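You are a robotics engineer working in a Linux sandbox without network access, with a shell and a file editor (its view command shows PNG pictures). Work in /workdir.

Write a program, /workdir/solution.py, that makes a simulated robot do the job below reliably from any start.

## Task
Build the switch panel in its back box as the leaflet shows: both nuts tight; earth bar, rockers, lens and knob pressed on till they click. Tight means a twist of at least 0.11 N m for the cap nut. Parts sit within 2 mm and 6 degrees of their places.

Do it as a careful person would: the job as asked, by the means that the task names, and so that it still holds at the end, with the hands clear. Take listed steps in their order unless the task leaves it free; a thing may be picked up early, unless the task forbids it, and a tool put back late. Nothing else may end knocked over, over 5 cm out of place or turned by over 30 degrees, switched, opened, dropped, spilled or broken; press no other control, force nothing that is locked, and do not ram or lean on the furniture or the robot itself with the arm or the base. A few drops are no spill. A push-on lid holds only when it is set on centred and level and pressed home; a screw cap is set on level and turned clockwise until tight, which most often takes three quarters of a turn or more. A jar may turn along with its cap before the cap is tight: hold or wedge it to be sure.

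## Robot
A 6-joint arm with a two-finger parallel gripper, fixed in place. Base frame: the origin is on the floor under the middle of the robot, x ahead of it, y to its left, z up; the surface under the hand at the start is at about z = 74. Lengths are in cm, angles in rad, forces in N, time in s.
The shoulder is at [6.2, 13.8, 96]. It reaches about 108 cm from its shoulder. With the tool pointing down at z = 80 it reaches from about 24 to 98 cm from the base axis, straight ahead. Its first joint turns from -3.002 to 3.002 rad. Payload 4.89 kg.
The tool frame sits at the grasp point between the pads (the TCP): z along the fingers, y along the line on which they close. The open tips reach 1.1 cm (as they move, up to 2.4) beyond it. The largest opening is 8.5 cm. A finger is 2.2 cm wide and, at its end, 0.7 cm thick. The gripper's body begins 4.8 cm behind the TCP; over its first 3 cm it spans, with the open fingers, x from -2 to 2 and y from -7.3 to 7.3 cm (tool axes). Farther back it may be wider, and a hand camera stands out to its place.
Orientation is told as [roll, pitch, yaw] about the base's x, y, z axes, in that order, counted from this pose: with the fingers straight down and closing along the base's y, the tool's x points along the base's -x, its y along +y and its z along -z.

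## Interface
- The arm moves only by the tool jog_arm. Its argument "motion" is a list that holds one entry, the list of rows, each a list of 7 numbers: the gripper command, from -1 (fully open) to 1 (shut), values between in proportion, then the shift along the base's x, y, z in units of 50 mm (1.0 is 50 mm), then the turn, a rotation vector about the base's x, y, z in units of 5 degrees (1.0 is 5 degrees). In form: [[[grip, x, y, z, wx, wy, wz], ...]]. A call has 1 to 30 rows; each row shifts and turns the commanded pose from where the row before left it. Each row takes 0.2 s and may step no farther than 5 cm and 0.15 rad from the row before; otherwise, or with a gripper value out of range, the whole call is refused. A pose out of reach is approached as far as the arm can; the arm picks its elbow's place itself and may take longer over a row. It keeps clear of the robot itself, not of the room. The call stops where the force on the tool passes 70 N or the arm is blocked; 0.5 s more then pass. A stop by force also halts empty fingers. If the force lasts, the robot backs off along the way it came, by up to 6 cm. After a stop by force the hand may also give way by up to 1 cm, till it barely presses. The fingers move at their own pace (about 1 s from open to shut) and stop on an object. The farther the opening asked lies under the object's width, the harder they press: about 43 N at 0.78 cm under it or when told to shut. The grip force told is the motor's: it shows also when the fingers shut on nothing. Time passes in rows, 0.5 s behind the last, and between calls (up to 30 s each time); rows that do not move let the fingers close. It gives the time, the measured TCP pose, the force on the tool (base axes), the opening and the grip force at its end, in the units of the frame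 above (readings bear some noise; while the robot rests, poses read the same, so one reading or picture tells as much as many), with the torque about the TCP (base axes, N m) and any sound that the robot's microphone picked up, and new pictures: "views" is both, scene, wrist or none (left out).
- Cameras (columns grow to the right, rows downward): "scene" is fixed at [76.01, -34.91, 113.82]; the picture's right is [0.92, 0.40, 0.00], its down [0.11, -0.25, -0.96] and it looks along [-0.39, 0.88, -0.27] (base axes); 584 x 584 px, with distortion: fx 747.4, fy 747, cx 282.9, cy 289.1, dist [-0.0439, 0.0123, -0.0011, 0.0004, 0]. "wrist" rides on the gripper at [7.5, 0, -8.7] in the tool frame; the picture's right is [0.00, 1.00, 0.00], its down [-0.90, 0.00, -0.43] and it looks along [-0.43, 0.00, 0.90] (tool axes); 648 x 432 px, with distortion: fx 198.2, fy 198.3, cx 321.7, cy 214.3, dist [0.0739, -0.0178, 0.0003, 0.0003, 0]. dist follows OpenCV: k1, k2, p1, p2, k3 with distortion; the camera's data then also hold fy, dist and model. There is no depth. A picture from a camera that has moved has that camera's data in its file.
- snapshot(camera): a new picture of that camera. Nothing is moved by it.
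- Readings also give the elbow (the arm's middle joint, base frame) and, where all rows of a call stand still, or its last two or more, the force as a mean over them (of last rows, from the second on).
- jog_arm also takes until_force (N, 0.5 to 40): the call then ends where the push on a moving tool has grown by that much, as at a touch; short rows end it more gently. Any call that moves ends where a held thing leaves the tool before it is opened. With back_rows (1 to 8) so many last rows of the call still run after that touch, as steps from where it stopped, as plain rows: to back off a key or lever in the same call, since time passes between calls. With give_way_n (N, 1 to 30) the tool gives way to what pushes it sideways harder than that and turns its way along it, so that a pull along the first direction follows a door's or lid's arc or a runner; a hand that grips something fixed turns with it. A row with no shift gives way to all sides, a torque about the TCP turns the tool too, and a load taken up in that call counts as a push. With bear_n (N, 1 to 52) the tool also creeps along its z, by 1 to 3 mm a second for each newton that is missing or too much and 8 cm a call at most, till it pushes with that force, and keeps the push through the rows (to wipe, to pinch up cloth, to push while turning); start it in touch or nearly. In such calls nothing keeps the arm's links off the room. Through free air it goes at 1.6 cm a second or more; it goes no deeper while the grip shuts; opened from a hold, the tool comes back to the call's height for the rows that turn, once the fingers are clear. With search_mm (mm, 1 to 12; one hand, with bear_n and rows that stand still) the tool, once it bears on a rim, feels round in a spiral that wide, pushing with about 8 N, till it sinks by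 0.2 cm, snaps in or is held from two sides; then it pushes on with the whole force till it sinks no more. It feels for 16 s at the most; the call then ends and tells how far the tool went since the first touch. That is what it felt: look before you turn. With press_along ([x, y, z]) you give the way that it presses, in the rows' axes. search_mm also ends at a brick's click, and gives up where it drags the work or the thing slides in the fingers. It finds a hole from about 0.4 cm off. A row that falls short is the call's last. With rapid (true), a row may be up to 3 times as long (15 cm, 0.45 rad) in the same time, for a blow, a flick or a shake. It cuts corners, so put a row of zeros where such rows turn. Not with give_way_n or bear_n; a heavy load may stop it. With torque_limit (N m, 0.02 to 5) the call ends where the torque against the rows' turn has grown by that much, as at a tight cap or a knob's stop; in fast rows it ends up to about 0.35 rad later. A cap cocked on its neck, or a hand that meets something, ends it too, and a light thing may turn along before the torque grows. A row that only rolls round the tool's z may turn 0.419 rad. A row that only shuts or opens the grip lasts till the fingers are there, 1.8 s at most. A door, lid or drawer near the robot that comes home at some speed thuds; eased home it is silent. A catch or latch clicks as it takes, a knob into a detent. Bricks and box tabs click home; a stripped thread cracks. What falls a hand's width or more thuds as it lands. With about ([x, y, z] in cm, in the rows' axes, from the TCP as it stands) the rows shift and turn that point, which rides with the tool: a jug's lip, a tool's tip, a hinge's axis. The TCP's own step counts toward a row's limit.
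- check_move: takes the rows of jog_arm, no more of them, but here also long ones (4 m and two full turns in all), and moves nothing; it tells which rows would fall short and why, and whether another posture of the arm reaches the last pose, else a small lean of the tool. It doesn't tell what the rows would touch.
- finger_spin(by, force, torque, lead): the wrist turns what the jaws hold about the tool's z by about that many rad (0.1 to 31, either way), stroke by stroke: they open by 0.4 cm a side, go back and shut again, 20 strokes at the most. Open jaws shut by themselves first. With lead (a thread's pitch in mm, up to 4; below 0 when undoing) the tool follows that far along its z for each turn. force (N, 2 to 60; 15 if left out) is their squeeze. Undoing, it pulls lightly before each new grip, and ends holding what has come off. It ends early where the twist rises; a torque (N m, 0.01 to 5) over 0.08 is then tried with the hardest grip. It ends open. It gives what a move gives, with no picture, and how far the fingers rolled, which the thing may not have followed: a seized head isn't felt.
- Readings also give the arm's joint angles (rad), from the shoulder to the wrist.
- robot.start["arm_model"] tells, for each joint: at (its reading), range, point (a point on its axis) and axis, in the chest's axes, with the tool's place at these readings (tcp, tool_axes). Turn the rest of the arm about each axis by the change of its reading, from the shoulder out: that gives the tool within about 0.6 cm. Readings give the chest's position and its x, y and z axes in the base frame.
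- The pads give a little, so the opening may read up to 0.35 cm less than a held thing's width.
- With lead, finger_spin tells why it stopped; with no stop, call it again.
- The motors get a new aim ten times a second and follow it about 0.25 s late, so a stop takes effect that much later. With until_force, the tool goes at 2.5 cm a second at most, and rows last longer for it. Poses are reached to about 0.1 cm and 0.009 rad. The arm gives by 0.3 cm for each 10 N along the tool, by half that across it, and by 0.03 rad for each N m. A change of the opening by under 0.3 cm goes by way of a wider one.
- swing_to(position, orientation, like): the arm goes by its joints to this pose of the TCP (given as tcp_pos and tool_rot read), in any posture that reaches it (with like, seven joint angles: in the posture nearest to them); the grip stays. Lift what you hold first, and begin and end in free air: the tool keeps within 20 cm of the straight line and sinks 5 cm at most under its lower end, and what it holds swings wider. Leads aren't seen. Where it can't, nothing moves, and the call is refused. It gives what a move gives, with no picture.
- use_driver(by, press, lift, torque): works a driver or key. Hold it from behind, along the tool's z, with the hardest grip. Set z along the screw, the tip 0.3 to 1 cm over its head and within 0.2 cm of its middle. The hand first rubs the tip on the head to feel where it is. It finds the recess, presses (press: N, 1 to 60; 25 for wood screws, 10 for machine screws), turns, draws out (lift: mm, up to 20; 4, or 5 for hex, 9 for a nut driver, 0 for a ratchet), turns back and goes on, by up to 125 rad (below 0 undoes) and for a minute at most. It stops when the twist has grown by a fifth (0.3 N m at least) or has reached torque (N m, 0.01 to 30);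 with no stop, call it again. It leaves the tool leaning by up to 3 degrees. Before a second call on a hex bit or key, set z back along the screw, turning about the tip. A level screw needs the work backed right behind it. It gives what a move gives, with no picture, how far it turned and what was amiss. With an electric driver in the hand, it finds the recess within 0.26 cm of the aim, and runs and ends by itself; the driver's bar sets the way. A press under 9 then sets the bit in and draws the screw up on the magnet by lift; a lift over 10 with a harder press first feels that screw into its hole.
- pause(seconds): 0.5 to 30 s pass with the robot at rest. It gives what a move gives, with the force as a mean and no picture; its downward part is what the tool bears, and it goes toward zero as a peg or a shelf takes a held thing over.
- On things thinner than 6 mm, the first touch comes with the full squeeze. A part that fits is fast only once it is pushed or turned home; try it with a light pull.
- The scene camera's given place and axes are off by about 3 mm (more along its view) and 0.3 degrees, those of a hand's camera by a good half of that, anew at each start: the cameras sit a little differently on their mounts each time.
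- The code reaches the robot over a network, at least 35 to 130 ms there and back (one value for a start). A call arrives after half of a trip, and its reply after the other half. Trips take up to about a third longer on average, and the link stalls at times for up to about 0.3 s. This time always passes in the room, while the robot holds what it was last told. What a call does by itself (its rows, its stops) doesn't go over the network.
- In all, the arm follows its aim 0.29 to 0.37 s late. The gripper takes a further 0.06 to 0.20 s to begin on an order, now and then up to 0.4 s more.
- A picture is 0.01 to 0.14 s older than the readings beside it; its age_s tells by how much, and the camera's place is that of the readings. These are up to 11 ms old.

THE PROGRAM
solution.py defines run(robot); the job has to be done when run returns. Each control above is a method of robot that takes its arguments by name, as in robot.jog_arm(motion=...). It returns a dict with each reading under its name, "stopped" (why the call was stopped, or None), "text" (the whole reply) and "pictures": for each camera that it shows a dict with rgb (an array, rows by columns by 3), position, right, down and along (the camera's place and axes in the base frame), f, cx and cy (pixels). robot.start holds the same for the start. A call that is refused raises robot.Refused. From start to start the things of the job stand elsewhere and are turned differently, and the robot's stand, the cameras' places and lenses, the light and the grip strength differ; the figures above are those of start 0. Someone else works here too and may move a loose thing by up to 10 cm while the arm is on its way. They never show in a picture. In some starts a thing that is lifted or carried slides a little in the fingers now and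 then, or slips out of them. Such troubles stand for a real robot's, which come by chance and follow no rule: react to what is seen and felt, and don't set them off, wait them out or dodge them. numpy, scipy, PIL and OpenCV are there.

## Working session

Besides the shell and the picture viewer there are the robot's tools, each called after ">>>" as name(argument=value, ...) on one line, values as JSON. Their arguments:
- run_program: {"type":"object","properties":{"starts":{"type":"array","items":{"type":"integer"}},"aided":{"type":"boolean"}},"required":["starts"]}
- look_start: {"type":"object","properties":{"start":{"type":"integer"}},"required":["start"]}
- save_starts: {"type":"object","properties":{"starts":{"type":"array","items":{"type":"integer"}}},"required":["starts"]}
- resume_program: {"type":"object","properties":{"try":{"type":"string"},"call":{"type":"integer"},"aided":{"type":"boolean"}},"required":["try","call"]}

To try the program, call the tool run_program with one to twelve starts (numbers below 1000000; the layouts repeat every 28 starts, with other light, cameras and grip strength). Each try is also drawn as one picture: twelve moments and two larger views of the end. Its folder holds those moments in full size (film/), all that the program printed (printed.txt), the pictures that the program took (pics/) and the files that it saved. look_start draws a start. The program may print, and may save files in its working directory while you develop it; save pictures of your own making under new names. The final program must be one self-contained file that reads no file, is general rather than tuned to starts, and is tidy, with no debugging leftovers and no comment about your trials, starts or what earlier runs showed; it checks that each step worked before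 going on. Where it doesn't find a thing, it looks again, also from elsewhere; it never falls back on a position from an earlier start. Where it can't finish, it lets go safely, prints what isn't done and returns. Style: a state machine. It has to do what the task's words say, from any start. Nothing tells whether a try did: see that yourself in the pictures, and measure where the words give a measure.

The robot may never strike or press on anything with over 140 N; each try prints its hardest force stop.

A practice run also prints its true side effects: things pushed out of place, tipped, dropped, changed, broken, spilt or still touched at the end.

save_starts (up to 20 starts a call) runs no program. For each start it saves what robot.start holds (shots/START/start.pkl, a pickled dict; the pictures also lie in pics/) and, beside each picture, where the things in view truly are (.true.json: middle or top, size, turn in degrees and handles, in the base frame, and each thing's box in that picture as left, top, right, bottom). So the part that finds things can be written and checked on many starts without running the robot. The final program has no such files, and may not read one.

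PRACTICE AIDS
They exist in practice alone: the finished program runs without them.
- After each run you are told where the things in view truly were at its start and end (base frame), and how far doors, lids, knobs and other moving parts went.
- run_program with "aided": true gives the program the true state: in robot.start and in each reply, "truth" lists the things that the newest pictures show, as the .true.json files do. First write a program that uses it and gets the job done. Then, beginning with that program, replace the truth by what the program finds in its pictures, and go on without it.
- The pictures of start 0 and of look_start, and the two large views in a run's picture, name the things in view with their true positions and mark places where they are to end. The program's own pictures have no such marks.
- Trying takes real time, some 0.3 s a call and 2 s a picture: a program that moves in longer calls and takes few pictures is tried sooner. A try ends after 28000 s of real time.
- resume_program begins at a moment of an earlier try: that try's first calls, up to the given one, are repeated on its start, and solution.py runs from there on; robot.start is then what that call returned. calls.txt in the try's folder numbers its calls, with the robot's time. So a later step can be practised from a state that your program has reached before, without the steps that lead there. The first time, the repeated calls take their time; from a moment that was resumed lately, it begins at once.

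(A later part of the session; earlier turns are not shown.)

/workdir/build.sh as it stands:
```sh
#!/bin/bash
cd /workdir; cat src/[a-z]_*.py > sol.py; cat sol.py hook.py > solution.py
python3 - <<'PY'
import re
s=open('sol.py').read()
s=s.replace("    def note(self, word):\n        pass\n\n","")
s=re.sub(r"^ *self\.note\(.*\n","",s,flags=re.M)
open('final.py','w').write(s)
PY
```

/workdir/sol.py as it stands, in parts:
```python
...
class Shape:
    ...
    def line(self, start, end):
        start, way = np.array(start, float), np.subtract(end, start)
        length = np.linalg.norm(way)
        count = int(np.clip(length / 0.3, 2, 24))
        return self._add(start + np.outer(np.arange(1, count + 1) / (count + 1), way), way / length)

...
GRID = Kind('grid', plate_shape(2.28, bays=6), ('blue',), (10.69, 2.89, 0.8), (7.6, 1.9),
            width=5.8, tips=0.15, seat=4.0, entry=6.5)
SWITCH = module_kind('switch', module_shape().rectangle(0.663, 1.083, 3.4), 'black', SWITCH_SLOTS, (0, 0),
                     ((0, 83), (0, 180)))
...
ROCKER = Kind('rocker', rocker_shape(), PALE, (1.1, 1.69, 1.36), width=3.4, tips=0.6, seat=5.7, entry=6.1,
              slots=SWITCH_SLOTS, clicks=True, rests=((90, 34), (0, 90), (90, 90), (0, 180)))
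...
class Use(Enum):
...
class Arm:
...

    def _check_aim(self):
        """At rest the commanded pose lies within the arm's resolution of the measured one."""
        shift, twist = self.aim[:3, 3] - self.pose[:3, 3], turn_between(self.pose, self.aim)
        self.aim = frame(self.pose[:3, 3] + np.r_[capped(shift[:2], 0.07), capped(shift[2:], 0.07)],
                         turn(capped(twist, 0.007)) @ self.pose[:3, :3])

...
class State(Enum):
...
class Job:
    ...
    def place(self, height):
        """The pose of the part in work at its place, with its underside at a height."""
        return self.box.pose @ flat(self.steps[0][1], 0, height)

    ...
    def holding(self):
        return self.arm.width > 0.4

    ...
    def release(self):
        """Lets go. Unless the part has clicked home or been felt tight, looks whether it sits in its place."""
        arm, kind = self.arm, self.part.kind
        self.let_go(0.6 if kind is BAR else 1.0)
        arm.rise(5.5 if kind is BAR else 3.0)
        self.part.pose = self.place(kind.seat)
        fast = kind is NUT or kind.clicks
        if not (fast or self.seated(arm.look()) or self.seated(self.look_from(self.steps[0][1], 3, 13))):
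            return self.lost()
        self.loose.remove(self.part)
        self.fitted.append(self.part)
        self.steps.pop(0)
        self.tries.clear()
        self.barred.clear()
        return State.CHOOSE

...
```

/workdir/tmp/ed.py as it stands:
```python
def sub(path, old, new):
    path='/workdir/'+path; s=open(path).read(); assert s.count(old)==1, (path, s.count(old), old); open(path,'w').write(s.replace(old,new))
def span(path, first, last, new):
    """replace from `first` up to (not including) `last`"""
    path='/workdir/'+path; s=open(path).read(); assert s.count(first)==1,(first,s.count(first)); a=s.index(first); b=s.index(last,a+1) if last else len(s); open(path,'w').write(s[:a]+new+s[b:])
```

>>> resume_program(try="039_start277", call=366, aided=true)

```text
start 277: the program ran to its end; ended at 1082 s after 23 calls; force stops 0; side effects: sp rocker2 is still touched; picture: runs/042_start277/film.png
truly, at the start (base frame, cm): module grid middle [38.9, 53.3, 74.4], turned 162.0 degrees; lamp module middle [31.6, 71.6, 76.1], turned 116.0 degrees; switch module middle [23.7, 73.6, 75.7], turned 77.0 degrees; switch module middle [28.2, 66.1, 75.7], turned -127.0 degrees; switch module middle [20.3, 78.4, 75.7], turned 131.0 degrees; dimmer module middle [19.6, 67.8, 76.2], turned 122.0 degrees; outlet module middle [39.0, 91.0, 75.7], turned -104.0 degrees; cover plate middle [56.1, 69.7, 74.4], turned -51.0 degrees; earth bar middle [70.5, 48.6, 74.7], turned -165.0 degrees; cap nut middle [79.6, 48.9, 74.8], turned -55.0 degrees; cap nut middle [57.6, 37.6, 74.8], turned 118.0 degrees; rocker middle [79.3, 39.8, 74.7], turned -15.0 degrees; rocker middle [48.9, 41.5, 74.7], turned -130.0 degrees; rocker middle [60.6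, 29.6, 74.7], turned -65.0 degrees; lamp lens middle [67.1, 34.0, 74.6], turned 159.0 degrees; dimmer knob middle [64.7, 51.4, 74.7], turned 55.0 degrees
truly, at the end (base frame, cm): module grid middle [49.9, 61.1, 78.4], turned 135.0 degrees; lamp module middle [45.3, 65.7, 78.9], turned 135.0 degrees; switch module middle [50.8, 60.2, 78.4], turned -45.0 degrees; switch module middle [47.1, 63.8, 78.4], turned -45.0 degrees; switch module middle [49.0, 62.0, 78.4], turned 135.0 degrees; dimmer module middle [52.6, 58.3, 78.9], turned -45.0 degrees; outlet module middle [54.5, 56.5, 78.4], turned 135.0 degrees; cover plate middle [49.8, 61.2, 79.2], turned -45.0 degrees; cap nut middle [43.0, 67.9, 80.4], turned 35.0 degrees; cap nut middle [56.6, 54.3, 80.4], turned 21.0 degrees; rocker middle [79.3, 39.8, 74.7], turned -15.0 degrees; rocker middle [48.9, 41.5, 74.7], turned -130.0 degrees; rocker middle [47.1, 63.8, 80.5], turned 136.0 degrees; lamp lens middle [67.1, 34.0, 74.6], turned 159.0 degrees; dimmer knob middle [64.7, 51.4, 74.7], turned 55.0 degrees; back box middle [49.8, 61.1, 77.4], turned -45.0 degrees
18 [47.06, 63.73, 82.43] F [-0.7, 2.2, 15.81] 18.3 w 3.39 ['heard: snap']
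ease [47.07, 63.73, 82.45] F [-0.2, 2.19, 10.21] 10.4 w 3.39 ['heard: pop']
     [('roc', [47.1, 63.8, 80.6], [79.8, 81.3], 136.0, 0)]
True -0.0016780755299521388
touch [47.04, 63.71, 83.38] F [-1.2, 0.1, 1.3] 1.3 w 0.01 ['heard: snap', 'stopped in row 11: the force on the tool changed by as much ']
10 [47.05, 63.72, 83.36] F [-1.28, -1.63, 9.35] 9.7 w 0.01 []
     [('roc', [47.1, 63.8, 80.4], [79.7, 81.2], 136.0, 0)]
18 [47.08, 63.75, 83.35] F [-2.89, -1.88, 16.81] 18.0 w 0.01 []
     [('roc', [47.1, 63.8, 80.4], [79.7, 81.1], 136.0, 0)]
ease [47.07, 63.75, 83.36] F [0.93, -0.05, 7.42] 8.5 w 0.01 []
up [46.97, 63.75, 84.98] F [-0.16, -0.13, -0.19] -0.7 w 0.01 []
     [('roc', [47.1, 63.8, 80.4], [79.7, 81.2], 136.0, 0)]
load 4.65
pull [47.16, 63.75, 82.81] F [0.34, -0.13, -4.65] -4.3 w 3.39 []
     [('roc', [47.1, 63.8, 80.5], [79.8, 81.2], 136.0, 0)]
```

```bash
cd /workdir && cp safe_039.py solution.py; for r in 022_start112 023_start124; do echo == $r; grep -B9 -A5 "pop" runs/$r/printed.txt | cut -c1-170; done; grep -n "clicks" src/f_arm.py src/g_job.py | cut -c1-170
```

```text
== 022_start112
The rocker slipped out of the fingers.
  [422] carry -> SEARCH
   lump [2.1 1.4 3.2] at [1.7 1.  6. ] yaw 135 | true tilt 0 at [1.7 1.1 6.8] d 1.9
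  [431] search -> CHOOSE
[431] t1287 rocker @[1.7 1. ] MOVE w2.8 tilt 0.00 4.4
  [442] grasp -> SEARCH
   lump [2.1 1.5 4.8] at [1.5 0.9 6. ] yaw 140 | true tilt 0 at [1.6 1.2 6.8] d 0.2
  [450] search -> CHOOSE
[450] t1330 rocker @[1.5 0.9] MOVE w3.0 tilt 0.00 4.6
   [459]  F[0.5, -0.8, 0.4] w2.18 ['heard: pop']
   examined 0 0.74 moved 0.3 | true tilt 0 at [  1.6 -10.2   0.7] d 0.2
[470] t1381 rocker @[  1.5 -10.1] fit 5.0
   held 0.05 0.94 left 1.23 off [-0.01 -0.04] F[-0.3, 0.5, -0.6]
   over left 1.34 off [-0.01 -0.05] F[0.3, 0.2, 0.1]
   [486]  F[-1.4, 0.5, -0.8] w3.39 ['heard: snap']
== 023_start124
  [313] examine -> SEARCH
   lump [3.6 0.7 4.2] at [-35.2  -4.2   0. ] yaw 225 | true tilt 0 at [-35.4  -4.    1.1] d 0.2
  [326] search -> CHOOSE
[326] t824 earth bar @[-35.2  -4.2] MOVE w7.2 tilt 0.00 8.5
   examined 90 0.06 moved 2.0 | true tilt 0 at [-35.4  -3.9   1.1] d 0.3
  [354] examine -> SEARCH
   lump [3.5 0.6 4.4] at [-35.3  -4.    0. ] yaw 225 | true tilt 0 at [-35.4  -3.9   1.1] d 0.3
  [367] search -> CHOOSE
[367] t922 earth bar @[-35.3  -4. ] MOVE w7.0 tilt 0.00 8.5
   [375]  F[0.1, -0.5, 2.3] w7.20 ['heard: pop']
   [380]  F[-0.2, -1.0, -0.8] w7.20 ['heard: snap']
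   examined 0 0.06 moved 0.9 | true tilt 0 at [-35.4  -4.    1.1] d 0.1
  [395] examine -> SEARCH
   lump [3.6 0.6 4.2] at [-35.2  -4.2   0. ] yaw 225 | true tilt 0 at [-35.4  -4.    1.1] d 0.1
  [408] search -> CHOOSE
src/f_arm.py:18:        self.clicks = 0
src/f_arm.py:26:        self.clicks += any(line.startswith('heard') and ('snap' in line or 'click' in line)
src/g_job.py:448:        if self.part.kind.clicks:
src/g_job.py:449:            return self.arm.clicks > 0
src/g_job.py:466:        arm.clicks = 0
src/g_job.py:470:        if not (self.holding() or arm.clicks):
src/g_job.py:473:            arm.press(10 if kind.clicks else 6)
src/g_job.py:478:        if kind.clicks and not self.home() and self.height_left() < 0.5:
src/g_job.py:480:        if kind.clicks and self.home():
src/g_job.py:484:        if not kind.clicks and self.as_gripped() and self.over_place(arm.pose @ self.held, 0.55):
src/g_job.py:553:        fast = kind is NUT or kind.clicks
```

```bash
cd /workdir && sed -n 24,28p src/f_arm.py && cat > tmp/e_pop.py <<'E'
from ed import *
sub('src/f_arm.py','        self.clicks = 0\n','        self.clicked = False        # a catch has taken, and not let go since\n')
span('src/f_arm.py','        self.clicks += any(','\n    def _check_aim','''        heard = ' '.join(line for line in reply['text'].splitlines() if line.startswith('heard'))
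        for sound in re.findall('snap|click|pop', heard):
            self.clicked = sound != 'pop'
''')
sub('src/g_job.py','return self.arm.clicks > 0','return self.arm.clicked')
sub('src/g_job.py','arm.clicks = 0','arm.clicked = False')
sub('src/g_job.py','self.holding() or arm.clicks)','self.holding() or arm.clicked)')
sub('src/g_job.py','''        self.part.pose = self.place(kind.seat)
        fast =''','''        if kind.clicks and not arm.clicked:
            print(f'The {kind.name} sprang out of its catch.')
            self.part.pose, self.part.sure = self.place(kind.unpressed), True
            return State.CHOOSE
        self.part.pose = self.place(kind.seat)
        fast =''')
E
cd tmp && python3 e_pop.py && cd .. && ./build.sh && diff safe_039.py final.py; cat > tmp/popper.py <<'E'

class Trial(Dev):
    cut = False
    def choose(s):
        if not s.cut:
            s.cut = True; s.rng = np.random.default_rng(int(s.overview.image.sum())); s.low = set(); s.fake = set()
            s.steps = [st for st in s.steps if st[0] in (GRID, SWITCH, ROCKER)]
        return super().choose()
    def approach(s):
        if s.part.kind is ROCKER and s.hold.use is Use.FIT and not s.part.astray and len(s.steps) not in s.low:
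            s.low.add(len(s.steps)); s.hold.tips = s.rng.uniform(.27, .42); print('LOW %.2f' % s.hold.tips)
        return super().approach()
E
cat sol.py hook.py tmp/popper.py > solution.py; python3 -c "import solution"
```

```text
        self.pose = frame(reply['tcp_pos'], Rotation.from_euler('xyz', reply['tool_rot']).as_matrix() @ HAND_DOWN)
        self.width = reply['width']
        self.clicks += any(line.startswith('heard') and ('snap' in line or 'click' in line)
                           for line in reply['text'].splitlines())

1284c1284
<         self.clicks = 0
---
>         self.clicked = False        # a catch has taken, and not let go since
1292,1293c1292,1294
<         self.clicks += any(line.startswith('heard') and ('snap' in line or 'click' in line)
<                            for line in reply['text'].splitlines())
---
>         heard = ' '.join(line for line in reply['text'].splitlines() if line.startswith('heard'))
>         for sound in re.findall('snap|click|pop', heard):
>             self.clicked = sound != 'pop'
1812c1813
<             return self.arm.clicks > 0
---
>             return self.arm.clicked
1827c1828
<         arm.clicks = 0
---
>         arm.clicked = False
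1830c1831
<         if not (self.holding() or arm.clicks):
---
>         if not (self.holding() or arm.clicked):
1903a1905,1908
>         if kind.clicks and not arm.clicked:
>             print(f'The {kind.name} sprang out of its catch.')
>             self.part.pose, self.part.sure = self.place(kind.unpressed), True
>             return State.CHOOSE
```

>>> run_program(starts=[277,280,281,282,283,284], aided=true)

```text
start 277: the program ran to its end; ended at 373 s after 191 calls; force stops 0; side effects: none; picture: runs/043_start277/film.png
truly, at the start (base frame, cm): module grid middle [38.9, 53.3, 74.4], turned 162.0 degrees; lamp module middle [31.6, 71.6, 76.1], turned 116.0 degrees; switch module middle [23.7, 73.6, 75.7], turned 77.0 degrees; switch module middle [28.2, 66.1, 75.7], turned -127.0 degrees; switch module middle [20.3, 78.4, 75.7], turned 131.0 degrees; dimmer module middle [19.6, 67.8, 76.2], turned 122.0 degrees; outlet module middle [39.0, 91.0, 75.7], turned -104.0 degrees; cover plate middle [56.1, 69.7, 74.4], turned -51.0 degrees; earth bar middle [70.5, 48.6, 74.7], turned -165.0 degrees; cap nut middle [79.6, 48.9, 74.8], turned -55.0 degrees; cap nut middle [57.6, 37.6, 74.8], turned 118.0 degrees; rocker middle [79.3, 39.8, 74.7], turned -15.0 degrees; rocker middle [48.9, 41.5, 74.7], turned -130.0 degrees; rocker middle [60.6, 29.6, 74.7], turned -65.0 degrees; lamp lens middle [67.1, 34.0, 74.6], turned 159.0 degrees; dimmer knob middle [64.7, 51.4, 74.7], turned 55.0 degrees
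truly, at the end (base frame, cm): module grid middle [49.9, 61.2, 78.4], turned 135.0 degrees; lamp module middle [31.6, 71.6, 76.1], turned 116.0 degrees; switch module middle [50.8, 60.2, 78.4], turned -45.0 degrees; switch module middle [47.2, 63.9, 78.4], turned -45.0 degrees; switch module middle [49.0, 62.1, 78.4], turned 135.0 degrees; dimmer module middle [19.6, 67.8, 76.2], turned 122.0 degrees; outlet module middle [39.0, 91.0, 75.7], turned -104.0 degrees; cover plate middle [56.1, 69.7, 74.4], turned -51.0 degrees; earth bar middle [70.5, 48.6, 74.7], turned -165.0 degrees; cap nut middle [79.6, 48.9, 74.8], turned -55.0 degrees; cap nut middle [57.6, 37.6, 74.8], turned 118.0 degrees; rocker middle [49.0, 62.1, 80.4], turned 135.0 degrees; rocker middle [50.8, 60.2, 80.4], turned 135.0 degrees; rocker middle [47.2, 63.9, 80.4], turned 135.0 degrees; lamp lens middle [67.1, 34.0, 74.6], turned 159.0 degrees; dimmer knob middle [64.7, 51.4, 74.7], turned 55.0 degrees

  [188] choose -> WITHDRAW
  [191] withdraw -> DONE
The panel is built.
                                                                                                                                                                                                                                                                                                                                                                                                                                                                                                                                                                                                                                                                                                                                                                                                                                                                                                                                                                                                                                                                                                                                                                                                                                                                                                                                                                                    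                                                                                                                                                                                                                                                                                                                                                                                                                                                                                                                                                                                                                                                                                                                                                                                                                                                                                                                                                                                                                                                                                                            
calls 191 real 423 cpu 31

start 280: the program ran to its end; ended at 568 s after 269 calls; force stops 0; side effects: none; picture: runs/043_start280/film.png
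truly, at the start (base frame, cm): module grid middle [31.2, 56.4, 74.4], turned -48.0 degrees; lamp module middle [21.1, 73.5, 76.1], turned 133.0 degrees; switch module middle [14.1, 67.8, 75.7], turned -123.0 degrees; switch module middle [16.5, 79.2, 75.7], turned -48.0 degrees; switch module middle [26.0, 51.3, 75.7], turned 67.0 degrees; dimmer module middle [30.4, 96.9, 76.2], turned -171.0 degrees; outlet module middle [25.4, 80.5, 75.7], turned -34.0 degrees; cover plate middle [45.8, 72.8, 74.4], turned -42.0 degrees; earth bar middle [66.7, 46.8, 74.7], turned -99.0 degrees; cap nut middle [59.4, 41.1, 74.8], turned 54.0 degrees; cap nut middle [49.1, 51.7, 74.8], turned 91.0 degrees; rocker middle [41.7, 38.5, 74.7], turned 76.0 degrees; rocker middle [55.9, 46.6, 74.7], turned -49.0 degrees; rocker middle [43.8, 45.2, 74.7], turned -1.0 degrees; lamp lens middle [54.6, 56.1, 74.6], turned 163.0 degrees; dimmer knob middle [64.3, 53.3, 74.7], turned 70.0 degrees
truly, at the end (base frame, cm): module grid middle [39.1, 64.7, 78.4], turned -45.0 degrees; lamp module middle [21.1, 73.5, 76.1], turned 133.0 degrees; switch module middle [40.0, 63.8, 78.4], turned -45.0 degrees; switch module middle [36.3, 67.5, 78.4], turned -45.0 degrees; switch module middle [38.2, 65.6, 78.4], turned 135.0 degrees; dimmer module middle [30.4, 96.9, 76.2], turned -171.0 degrees; outlet module middle [25.4, 80.5, 75.7], turned -34.0 degrees; cover plate middle [45.8, 72.8, 74.4], turned -42.0 degrees; earth bar middle [66.7, 46.8, 74.7], turned -99.0 degrees; cap nut middle [59.4, 41.1, 74.8], turned 54.0 degrees; cap nut middle [49.1, 51.7, 74.8], turned 91.0 degrees; rocker middle [36.3, 67.5, 80.4], turned 135.0 degrees; rocker middle [38.2, 65.6, 80.4], turned 135.0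 degrees; rocker middle [40.0, 63.8, 80.4], turned 135.0 degrees; lamp lens middle [54.6, 56.1, 74.6], turned 163.0 degrees; dimmer knob middle [64.3, 53.3, 74.7], turned 70.0 degrees

  [266] choose -> WITHDRAW
  [269] withdraw -> DONE
The panel is built.
                                                                                                                                                                                                                                                                                                                                                                                                                                                                                                                                                                                                                                                                                                                                                                                                                                                                                                                                                                                                                                                                                                                                                                                                                                                                                                                                                                                                                                                                                                                                                                                                                                                                                                                                                                                                                                                                                                                                                                                                                                                                                                                                                                                                                               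                                                                                                                                                                                                                                                                 
calls 269 real 640 cpu 37

start 281: the program ran to its end; ended at 548 s after 263 calls; force stops 0; side effects: none; picture: runs/043_start281/film.png
truly, at the start (base frame, cm): module grid middle [28.1, 50.2, 74.4], turned -63.0 degrees; lamp module middle [8.0, 64.8, 76.1], turned 73.0 degrees; switch module middle [26.9, 86.6, 75.7], turned -93.0 degrees; switch module middle [10.0, 79.3, 75.7], turned 141.0 degrees; switch module middle [5.2, 72.3, 75.7], turned -96.0 degrees; dimmer module middle [18.8, 75.4, 76.2], turned -44.0 degrees; outlet module middle [19.4, 67.8, 75.7], turned -38.0 degrees; cover plate middle [37.6, 72.5, 74.4], turned -38.0 degrees; earth bar middle [53.7, 42.8, 74.7], turned -112.0 degrees; cap nut middle [41.7, 33.4, 74.8], turned 122.0 degrees; cap nut middle [57.1, 37.2, 74.8], turned 107.0 degrees; rocker middle [45.4, 36.8, 74.7], turned 60.0 degrees; rocker middle [52.2, 51.0, 74.7], turned 65.0 degrees; rocker middle [47.4, 48.3, 74.7], turned -77.0 degrees; lamp lens middle [60.4, 50.3, 74.6], turned 75.0 degrees; dimmer knob middle [48.3, 58.7, 74.7], turned -119.0 degrees
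truly, at the end (base frame, cm): module grid middle [35.7, 61.3, 78.4], turned -45.0 degrees; lamp module middle [8.0, 64.8, 76.1], turned 73.0 degrees; switch module middle [32.9, 64.1, 78.4], turned -45.0 degrees; switch module middle [36.5, 60.4, 78.4], turned 135.0 degrees; switch module middle [34.8, 62.2, 78.4], turned -45.0 degrees; dimmer module middle [18.8, 75.4, 76.2], turned -44.0 degrees; outlet module middle [19.4, 67.8, 75.7], turned -38.0 degrees; cover plate middle [37.6, 72.5, 74.4], turned -38.0 degrees; earth bar middle [53.7, 42.8, 74.7], turned -112.0 degrees; cap nut middle [41.7, 33.4, 74.8], turned 122.0 degrees; cap nut middle [57.1, 37.2, 74.8], turned 107.0 degrees; rocker middle [36.5, 60.4, 80.4], turned 135.0 degrees; rocker middle [32.9, 64.1, 80.4], turned 135.0 degrees; rocker middle [34.8, 62.2, 80.4], turned -45.0 degrees; lamp lens middle [60.4, 50.3, 74.6], turned 75.0 degrees; dimmer knob middle [48.3, 58.7, 74.7], turned -119.0 degrees

  [260] choose -> WITHDRAW
  [263] withdraw -> DONE
The panel is built.
                                                                                                                                                                                                                                                                                                                                                                                                                                                                                                                                                                                                                                                                                                                                                                                                                                                                                                                                                                                                                                                                                                                                                                                                                                                                                                                                                                                      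                                                                                                                                                                                                                                                                                                                                                                                                                                                                                                                                                                                                                                                                                                                                                                                                                                                                                                                                                                                                                                                                                                          
calls 263 real 621 cpu 41

start 282: the program ran to its end; ended at 629 s after 288 calls; force stops 0; side effects: none; picture: runs/043_start282/film.png
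truly, at the start (base frame, cm): module grid middle [39.5, 47.2, 74.4], turned 143.0 degrees; lamp module middle [23.2, 64.9, 76.1], turned 121.0 degrees; switch module middle [24.2, 57.2, 75.7], turned 2.0 degrees; switch module middle [26.1, 49.9, 75.7], turned 51.0 degrees; switch module middle [37.2, 71.9, 75.7], turned 84.0 degrees; dimmer module middle [31.3, 60.2, 76.2], turned -40.0 degrees; outlet module middle [25.5, 75.7, 75.7], turned -71.0 degrees; cover plate middle [53.9, 65.2, 74.4], turned -46.0 degrees; earth bar middle [68.0, 35.6, 74.7], turned 20.0 degrees; cap nut middle [58.7, 40.7, 74.8], turned 121.0 degrees; cap nut middle [62.6, 45.2, 74.8], turned 26.0 degrees; rocker middle [69.8, 44.2, 74.7], turned -46.0 degrees; rocker middle [52.4, 39.0, 74.7], turned -148.0 degrees; rocker middle [52.1, 31.8, 74.7], turned -168.0 degrees; lamp lens middle [77.2, 40.5, 74.6], turned -49.0 degrees; dimmer knob middle [76.6, 46.1, 74.7], turned -84.0 degrees
truly, at the end (base frame, cm): module grid middle [46.3, 57.6, 78.4], turned 135.0 degrees; lamp module middle [23.2, 64.9, 76.1], turned 121.0 degrees; switch module middle [45.4, 58.5, 78.4], turned 135.0 degrees; switch module middle [47.2, 56.7, 78.4], turned -45.0 degrees; switch module middle [43.5, 60.3, 78.4], turned 135.0 degrees; dimmer module middle [31.3, 60.2, 76.2], turned -40.0 degrees; outlet module middle [25.5, 75.7, 75.7], turned -71.0 degrees; cover plate middle [53.9, 65.2, 74.4], turned -46.0 degrees; earth bar middle [68.0, 35.6, 74.7], turned 20.0 degrees; cap nut middle [58.7, 40.7, 74.8], turned 121.0 degrees; cap nut middle [62.6, 45.2, 74.8], turned 26.0 degrees; rocker middle [43.5, 60.3, 80.4], turned 135.0 degrees; rocker middle [45.4, 58.5, 80.4], turned -45.0 degrees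; rocker middle [47.2, 56.7, 80.4], turned 135.0 degrees; lamp lens middle [77.2, 40.5, 74.6], turned -49.0 degrees; dimmer knob middle [76.6, 46.1, 74.7], turned -84.0 degrees

  [285] choose -> WITHDRAW
  [288] withdraw -> DONE
The panel is built.
                                                                                                                                                                                                                                                                                                                                                                                                                                                                                                                                                                                                                                                                                                                                                                                                                                                                                                                                                                                                                                                                                                                                                                                                                                                                                                                                                                                                                                                                                                                                                                                                                                                                                                                                                                                                                                                                                                                                                                                                                                                                                                                                                                                                                                      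                                                                                                                                                                                                                                                          
calls 288 real 719 cpu 39

start 283: the program ran to its end; ended at 525 s after 255 calls; force stops 0; side effects: none; picture: runs/043_start283/film.png
truly, at the start (base frame, cm): module grid middle [14.4, 62.0, 74.4], turned -57.0 degrees; lamp module middle [29.6, 81.7, 76.1], turned -27.0 degrees; switch module middle [20.1, 73.1, 75.7], turned 147.0 degrees; switch module middle [11.7, 91.5, 75.7], turned -125.0 degrees; switch module middle [20.2, 81.8, 75.7], turned 107.0 degrees; dimmer module middle [6.0, 78.1, 76.2], turned -20.0 degrees; outlet module middle [10.7, 82.9, 75.7], turned -165.0 degrees; cover plate middle [42.5, 68.7, 74.4], turned -41.0 degrees; earth bar middle [52.4, 53.5, 74.7], turned 17.0 degrees; cap nut middle [28.3, 61.2, 74.8], turned 32.0 degrees; cap nut middle [61.9, 43.7, 74.8], turned 6.0 degrees; rocker middle [45.7, 32.3, 74.7], turned 24.0 degrees; rocker middle [53.9, 45.5, 74.7], turned -147.0 degrees; rocker middle [33.1, 51.2, 74.7], turned 161.0 degrees; lamp lens middle [49.1, 40.7, 74.6], turned -165.0 degrees; dimmer knob middle [55.9, 31.4, 74.7], turned 174.0 degrees
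truly, at the end (base frame, cm): module grid middle [35.8, 61.1, 78.4], turned -45.0 degrees; lamp module middle [29.6, 81.7, 76.1], turned -27.0 degrees; switch module middle [34.9, 62.1, 78.4], turned 135.0 degrees; switch module middle [36.8, 60.2, 78.4], turned -45.0 degrees; switch module middle [33.1, 63.9, 78.4], turned 135.0 degrees; dimmer module middle [6.0, 78.1, 76.2], turned -20.0 degrees; outlet module middle [10.7, 82.9, 75.7], turned -165.0 degrees; cover plate middle [42.5, 68.7, 74.4], turned -41.0 degrees; earth bar middle [52.4, 53.5, 74.7], turned 17.0 degrees; cap nut middle [28.3, 61.2, 74.8], turned 32.0 degrees; cap nut middle [61.9, 43.7, 74.8], turned 6.0 degrees; rocker middle [33.1, 63.9, 80.4], turned 135.0 degrees; rocker middle [36.8, 60.2, 80.4], turned -45.0 degrees; rocker middle [34.9, 62.1, 80.4], turned -45.0 degrees; lamp lens middle [49.1, 40.7, 74.6], turned -165.0 degrees; dimmer knob middle [55.9, 31.4, 74.7], turned 174.0 degrees

  [252] choose -> WITHDRAW
  [255] withdraw -> DONE
The panel is built.
                                                                                                                                                                                                                                                                                                                                                                                                                                                                                                                                                                                                                                                                                                                                                                                                                                                                                                                                                                                                                                                                                                                                                                                                                                                                                                                                                                                        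                                                                                                                                                                                                                                                                                                                                                                                                                                                                                                                                                                                                                                                                                                                                                                                                                                                                                                                                                                                                                                                                                                        
calls 255 real 592 cpu 36

start 284: the program ran to its end; ended at 543 s after 250 calls; force stops 0; side effects: none; picture: runs/043_start284/film.png
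truly, at the start (base frame, cm): module grid middle [33.8, 48.3, 74.4], turned -49.0 degrees; lamp module middle [26.0, 86.5, 76.1], turned -83.0 degrees; switch module middle [35.0, 77.2, 75.7], turned -84.0 degrees; switch module middle [21.3, 57.3, 75.7], turned -144.0 degrees; switch module middle [14.1, 67.1, 75.7], turned 26.0 degrees; dimmer module middle [12.9, 78.8, 76.2], turned 2.0 degrees; outlet module middle [5.3, 75.3, 75.7], turned 63.0 degrees; cover plate middle [45.5, 65.7, 74.4], turned -47.0 degrees; earth bar middle [56.6, 51.5, 74.7], turned 145.0 degrees; cap nut middle [49.2, 47.4, 74.8], turned -57.0 degrees; cap nut middle [36.2, 35.7, 74.8], turned -170.0 degrees; rocker middle [21.7, 49.9, 74.7], turned 76.0 degrees; rocker middle [60.0, 38.4, 74.7], turned -162.0 degrees; rocker middle [70.2, 43.1, 74.7], turned 81.0 degrees; lamp lens middle [47.9, 52.4, 74.6], turned 124.0 degrees; dimmer knob middle [67.5, 60.5, 74.7], turned -129.0 degrees
truly, at the end (base frame, cm): module grid middle [35.7, 61.2, 78.4], turned -45.0 degrees; lamp module middle [26.0, 86.5, 76.1], turned -83.0 degrees; switch module middle [33.0, 64.0, 78.4], turned -45.0 degrees; switch module middle [36.6, 60.3, 78.4], turned -45.0 degrees; switch module middle [34.8, 62.2, 78.4], turned 135.0 degrees; dimmer module middle [12.9, 78.8, 76.2], turned 2.0 degrees; outlet module middle [5.3, 75.3, 75.7], turned 63.0 degrees; cover plate middle [45.5, 65.7, 74.4], turned -47.0 degrees; earth bar middle [56.6, 51.5, 74.7], turned 145.0 degrees; cap nut middle [49.2, 47.4, 74.8], turned -57.0 degrees; cap nut middle [36.2, 35.7, 74.8], turned -170.0 degrees; rocker middle [34.8, 62.2, 80.4], turned 135.0 degrees; rocker middle [33.0, 64.0, 80.4], turned -45.0 degrees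; rocker middle [36.6, 60.3, 80.4], turned 135.0 degrees; lamp lens middle [47.9, 52.4, 74.6], turned 124.0 degrees; dimmer knob middle [67.5, 60.5, 74.7], turned -129.0 degrees

  [247] choose -> WITHDRAW
  [250] withdraw -> DONE
The panel is built.
                                                                                                                                                                                                                                                                                                                                                                                                                                                                                                                                                                                                                                                                                                                                                                                                                                                                                                                                                                                                                                                                                                                                                                                                                                                                                                                                                                                                                                                                                                                                                                                                                                                                                                                                                                                                                                                                                                                                                                                                                                                                                                                                                                                                                                     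                                                                                                                                                                                                                                                           
calls 250 real 578 cpu 36
```

```bash
cd /workdir; grep -c "pop\|sprang" runs/043_start*/printed.txt; ./build.sh; cp final.py solution.py; md5sum solution.py safe_039.py; wc -l solution.py; diff safe_039.py solution.py
```

```text
runs/043_start277/printed.txt:0
runs/043_start280/printed.txt:2
runs/043_start281/printed.txt:4
runs/043_start282/printed.txt:0
runs/043_start283/printed.txt:2
runs/043_start284/printed.txt:0
56dd22847ee67721a8cc357fe1d725b9  solution.py
a0761f959820d37329cea2f26d1e908a  safe_039.py
1955 solution.py
1284c1284
<         self.clicks = 0
---
>         self.clicked = False        # a catch has taken, and not let go since
1292,1293c1292,1294
<         self.clicks += any(line.startswith('heard') and ('snap' in line or 'click' in line)
<                            for line in reply['text'].splitlines())
---
>         heard = ' '.join(line for line in reply['text'].splitlines() if line.startswith('heard'))
>         for sound in re.findall('snap|click|pop', heard):
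>             self.clicked = sound != 'pop'
1812c1813
<             return self.arm.clicks > 0
---
>             return self.arm.clicked
1827c1828
<         arm.clicks = 0
---
>         arm.clicked = False
1830c1831
<         if not (self.holding() or arm.clicks):
---
>         if not (self.holding() or arm.clicked):
1903a1905,1908
>         if kind.clicks and not arm.clicked:
>             print(f'The {kind.name} sprang out of its catch.')
>             self.part.pose, self.part.sure = self.place(kind.unpressed), True
>             return State.CHOOSE
```

```bash
cd /workdir; grep -n -B3 -A6 "pop\|sprang" runs/043_start28[013]/printed.txt | cut -c1-260 | head -120; sed -n 1790,1955p solution.py
```

```text
runs/043_start280/printed.txt-34-   [133] stopped in row 8: it sank and bears again, or is held from two sides F[-0.6, -1.6, 0.9] w3.40 []
runs/043_start280/printed.txt-35-   searched left 0.15 off [-0.26  0.17] F[-0.6, -1.6, 0.9]
runs/043_start280/printed.txt-36-   [134]  F[-2.4, -6.9, 18.4] w3.40 ['heard: snap']
runs/043_start280/printed.txt:37:   [135]  F[-1.0, -2.7, 6.9] w3.40 ['heard: pop']
runs/043_start280/printed.txt:38:The rocker sprang out of its catch.
runs/043_start280/printed.txt-39-[137] t288 rocker @[-3.9  0. ] fit 5.0
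runs/043_start280/printed.txt-40-   held 0.18 0.68 left 1.40 off [-0.04 -0.  ] F[0.9, -0.2, -0.6]
runs/043_start280/printed.txt-41-   over left 1.40 off [-0.04 -0.  ] F[0.9, -0.2, -0.6]
runs/043_start280/printed.txt-42-   [151]  F[1.4, -1.2, -0.5] w3.38 ['heard: snap']
runs/043_start280/printed.txt-43-   touch left 0.10 off [0.01 0.04] F[1.4, -1.2, -0.5]
runs/043_start280/printed.txt-44-   pressed left 0.07 off [0.01 0.07] F[-0.8, -3.2, 9.4]
--
runs/043_start281/printed.txt-40-   pressed left -0.01 off [-0.13  0.06] F[-1.9, -1.7, 10.2]
runs/043_start281/printed.txt-41-   searched left 0.01 off [-0.28 -0.28] F[5.8, -1.2, 7.6]
runs/043_start281/printed.txt-42-   [177]  F[3.3, -2.3, 16.9] w3.41 ['heard: snap']
runs/043_start281/printed.txt:43:   [178]  F[3.3, 2.1, 7.0] w3.41 ['heard: pop']
runs/043_start281/printed.txt:44:The rocker sprang out of its catch.
runs/043_start281/printed.txt-45-[180] t399 rocker @[-3.9  0. ] fit 5.0
runs/043_start281/printed.txt-46-   held 0.06 0.74 left 1.42 off [-0.03 -0.09] F[0.4, -0.5, 0.3]
runs/043_start281/printed.txt-47-   over left 1.42 off [-0.03 -0.09] F[0.4, -0.5, 0.3]
runs/043_start281/printed.txt-48-   [194]  F[0.0, 0.7, 0.6] w3.40 ['heard: snap']
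runs/043_start281/printed.txt-49-   touch left 0.21 off [ 0.06 -0.02] F[0.0, 0.7, 0.6]
runs/043_start281/printed.txt-50-   pressed left 0.20 off [0.06 0.01] F[-1.2, -2.6, 11.0]
--
runs/043_start281/printed.txt-64-   [236] stopped in row 8: it sank and bears again, or is held from two sides F[-0.1, -1.5, 1.1] w3.41 []
runs/043_start281/printed.txt-65-   searched left 0.13 off [-0.26  0.15] F[-0.1, -1.5, 1.1]
runs/043_start281/printed.txt-66-   [237]  F[-3.8, -9.1, 18.2] w3.41 ['heard: snap']
runs/043_start281/printed.txt:67:   [239]  F[0.5, 0.4, -0.2] w4.41 ['heard: pop']
runs/043_start281/printed.txt:68:The rocker sprang out of its catch.
runs/043_start281/printed.txt-69-[240] t510 rocker @[1.3 0. ] fit 5.0
runs/043_start281/printed.txt-70-   held 0.16 0.68 left 1.43 off [0.03 0.1 ] F[1.0, 0.3, 0.3]
runs/043_start281/printed.txt-71-   over left 1.42 off [-0.01  0.  ] F[-0.4, 0.4, -0.2]
runs/043_start281/printed.txt-72-   touch left 0.45 off [-0.01 -0.12] F[0.5, 0.4, 0.5]
runs/043_start281/printed.txt-73-   [257]  F[-0.6, -0.3, 8.9] w3.41 ['heard: snap']
runs/043_start281/printed.txt-74-   pressed left 0.06 off [0.03 0.  ] F[-0.6, -0.3, 8.9]
--
runs/043_start283/printed.txt-62-   [228] stopped in row 8: it sank and bears again, or is held from two sides F[-0.3, 1.3, 0.5] w3.40 []
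runs/043_start283/printed.txt-63-   searched left 0.04 off [ 0.13 -0.01] F[-0.3, 1.3, 0.5]
runs/043_start283/printed.txt-64-   [229]  F[-5.0, 1.1, 17.9] w3.40 ['heard: snap']
runs/043_start283/printed.txt:65:   [231]  F[0.1, 0.6, -0.4] w4.43 ['heard: pop']
runs/043_start283/printed.txt:66:The rocker sprang out of its catch.
runs/043_start283/printed.txt-67-[232] t486 rocker @[1.3 0. ] fit 5.0
runs/043_start283/printed.txt-68-   held -0.27 0.76 left 1.37 off [0.   0.14] F[-0.7, 0.3, -0.7]
runs/043_start283/printed.txt-69-   over left 1.33 off [-0.02 -0.01] F[1.2, -0.3, -0.5]
runs/043_start283/printed.txt-70-   [248]  F[-0.5, 0.4, 0.2] w3.41 ['heard: snap']
runs/043_start283/printed.txt-71-   touch left 0.21 off [-0.04 -0.05] F[-0.5, 0.4, 0.2]
runs/043_start283/printed.txt-72-   pressed left 0.20 off [-0.03  0.02] F[-2.3, 0.6, 11.0]
        arm, kind = self.arm, self.part.kind
        arrived = self.travel(self.fitting_tool(max(kind.entry, 4.2) + 1.0))
        if not self.holding():
            return self.lost()
        if arrived and self.as_gripped() and (self.tries[State.CARRY] > 3 or not self.slid(arm.look())):
            return State.INSERT
        self.part.sure = not kind.rests
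        return State.PARK

    def slid(self, view):
        """Whether the part lies plainly otherwise in the fingers than it did."""
        grip = view.tool @ self.held @ flat(0, 0, 0, self.hold.yaw)
        fits = [fit_edges(self.part.kind.shape, grip @ flat(x, 0), [view], (0,), (0.2, 0.12, 0.06, 0.06))
                for x in (0, -0.35, 0.35, -0.7, 0.7)]
        pose, support = max(fits, key=lambda fit: fit[1] - 0.25 * (apart(fit[0], grip) > 0.3))
        return apart(pose, grip) > 0.3 or support < 0.3

    def height_left(self):
        return (self.arm.pose @ self.held)[2, 3] - self.place(self.part.kind.seat)[2, 3]

    def home(self):
        """Whether the held part has clicked in, or else gone as deep as it goes; a nut, onto its thread."""
        if self.part.kind.clicks:
            return self.arm.clicked
        return self.height_left() < (0.6 if self.part.kind is NUT else 0.15)

    def sagged(self):
        """Whether a part that seems to stop short is in fact home, having slid down in the fingers."""
        shape, pose, short = self.part.kind.shape, self.arm.pose @ self.held, self.height_left()
        views = [self.arm.look()]
        held, home = (fit_edges(shape, raised(pose, -drop), views, (0, 1), (0.1, 0.06, 0.06), self.around())[1]
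                      for drop in (0, short))
        return short < 0.8 and home > max(held, 0.45)

    def insert(self):
        """Lowers the part into its place and presses it home."""
        arm, kind = self.arm, self.part.kind
        arm.settle(self.fitting_tool(max(kind.entry, 4.2) + 1.0))
        arm.clicked = False
        if not arm.feel(self.fitting_tool(kind.entry + 0.3), 3, 0.3):
            arm.feel(self.fitting_tool(kind.seat - 0.4), 3, 0.12)
        if not (self.holding() or arm.clicked):
            return self.lost()
        if kind is not NUT:
            arm.press(10 if kind.clicks else 6)
        if not self.home():
            arm.press(12, search_mm=3)
        if kind.clicks and not self.home() and self.height_left() < 0.5:
            arm.press(18)
        if kind.clicks and self.home():
            return State.RELEASE
        if not self.holding():
            return self.lost()
        if not kind.clicks and self.as_gripped() and self.over_place(arm.pose @ self.held, 0.55):
            if kind is NUT and self.height_left() < 0.72:
                return State.TIGHTEN
            if kind is not NUT and (self.home() or self.sagged()):
                return State.RELEASE
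        self.part.sure = not kind.rests
        if kind is NUT:
            return State.TUG
        arm.move(self.fitting_tool(max(kind.entry, 4.2) + 1.0), 0.5)
        return State.PARK

    def tug(self):
        """Tries a nut at its stud with a light pull. One that is caught would lift the box: it is gripped anew."""
        arm, start = self.arm, self.arm.aim
        arm.ease()
        arm.rise(0.5)
        load = arm.load()
        if not self.holding():
            return self.lost()
        if load < 1.6:
            return State.PARK
        arm.move(start, 0.25)
        self.let_go(1.0)
        arm.rise(3.0)
        self.part.kind, self.part.pose, self.part.sure = NUT, self.place(NUT.unpressed), True
        return State.CHOOSE

    def tighten(self):
        """Runs the nut down with the finger tips just over the modules, then feels how high it stands."""
        arm = self.arm
        arm.ease()
        for _ in range(9):
            twist = arm.spin(13, 0.15, 0.8)
            if twist >= 0.13 or not self.holding():
                break
            if arm.width < NUT.width + 0.4:
                arm.grip(NUT.width + 0.8)
            arm.settle(self.over_stud(NUT.seat + 0.85, NUT.width))
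        arm.grip(NUT.width + 1.0)
        arm.move(self.over_stud(NUT.seat + NUT.height + 1.2, SHUT), 1.0)
        arm.grip(SHUT)
        home = self.over_stud(NUT.seat + NUT.height, SHUT)
        touched = arm.feel(raised(home, -0.4), 3, 0.12)
        over = arm.pose[2, 3] - home[2, 3]
        arm.rise(1.0)
        if touched and twist >= 0.13 and abs(over) < 0.15:
            return State.RELEASE
        arm.grip(NUT.width + 1.0)
        if not touched or over < -0.2:
            return self.lost()
        arm.feel(self.over_stud(NUT.seat + 0.85, NUT.width), 4, 0.25)
        return State.TIGHTEN

    def over_stud(self, tips, width):
        """The upright tool pose, turned as the hand is now, with the finger tips at a height over the stud."""
        return tool_pose(self.place(tips + tip_length(width))[:3, 3], heading(self.arm.aim))

    def release(self):
        """Lets go. Unless the part has clicked home or been felt tight, looks whether it sits in its place."""
        arm, kind = self.arm, self.part.kind
        self.let_go(0.6 if kind is BAR else 1.0)
        arm.rise(5.5 if kind is BAR else 3.0)
        if kind.clicks and not arm.clicked:
            print(f'The {kind.name} sprang out of its catch.')
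            self.part.pose, self.part.sure = self.place(kind.unpressed), True
            return State.CHOOSE
        self.part.pose = self.place(kind.seat)
        fast = kind is NUT or kind.clicks
        if not (fast or self.seated(arm.look()) or self.seated(self.look_from(self.steps[0][1], 3, 13))):
            return self.lost()
        self.loose.remove(self.part)
        self.fitted.append(self.part)
        self.steps.pop(0)
        self.tries.clear()
        self.barred.clear()
        return State.CHOOSE

    def seated(self, view):
        pose, support = fit_edges(self.part.kind.shape, self.part.pose, [view], (0, 1), (0.15, 0.1, 0.06, 0.06),
                                  self.around())
        return support > 0.35 and apart(pose, self.part.pose) < 0.3

    def withdraw(self):
        self.part = None
        self.travel(self.over_box(0, -8, 18), OPEN)
        return State.DONE

    def give_up(self):
        """Sets down what is held and lifts the hand clear."""
        arm = self.arm
        if self.held is not None:
            arm.feel(raised(arm.aim, TABLE - arm.aim[2, 3]), 3, 0.25)
            self.let_go(1.0)
        arm.rise(6.0)
        return State.DONE


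def centred(held, kind, hold):
    """The pose in the tool frame that a part takes as the fingers shut on it."""
    if not kind.round:
        across = held[:3, :3] @ (-np.sin(hold.yaw), np.cos(hold.yaw), 0)
        held = frame(held[:3, 3], turn(np.cross(across, (0, 1, 0))) @ held[:3, :3])
    return frame((0, -apply(held, (hold.x, hold.y, 0))[1], 0)) @ held


def righted(held, kind, hold):
    """The kind that a lying part becomes as a hold turns it, and that one's pose in the tool frame."""
    side = flat(0, 0, 0, hold.yaw + np.pi * (hold.tilt > 0))
    return kind.righted, held @ side @ kind.shape.pose @ inverse(kind.righted.shape.pose)


def run(robot):
    Job(robot).run()
```

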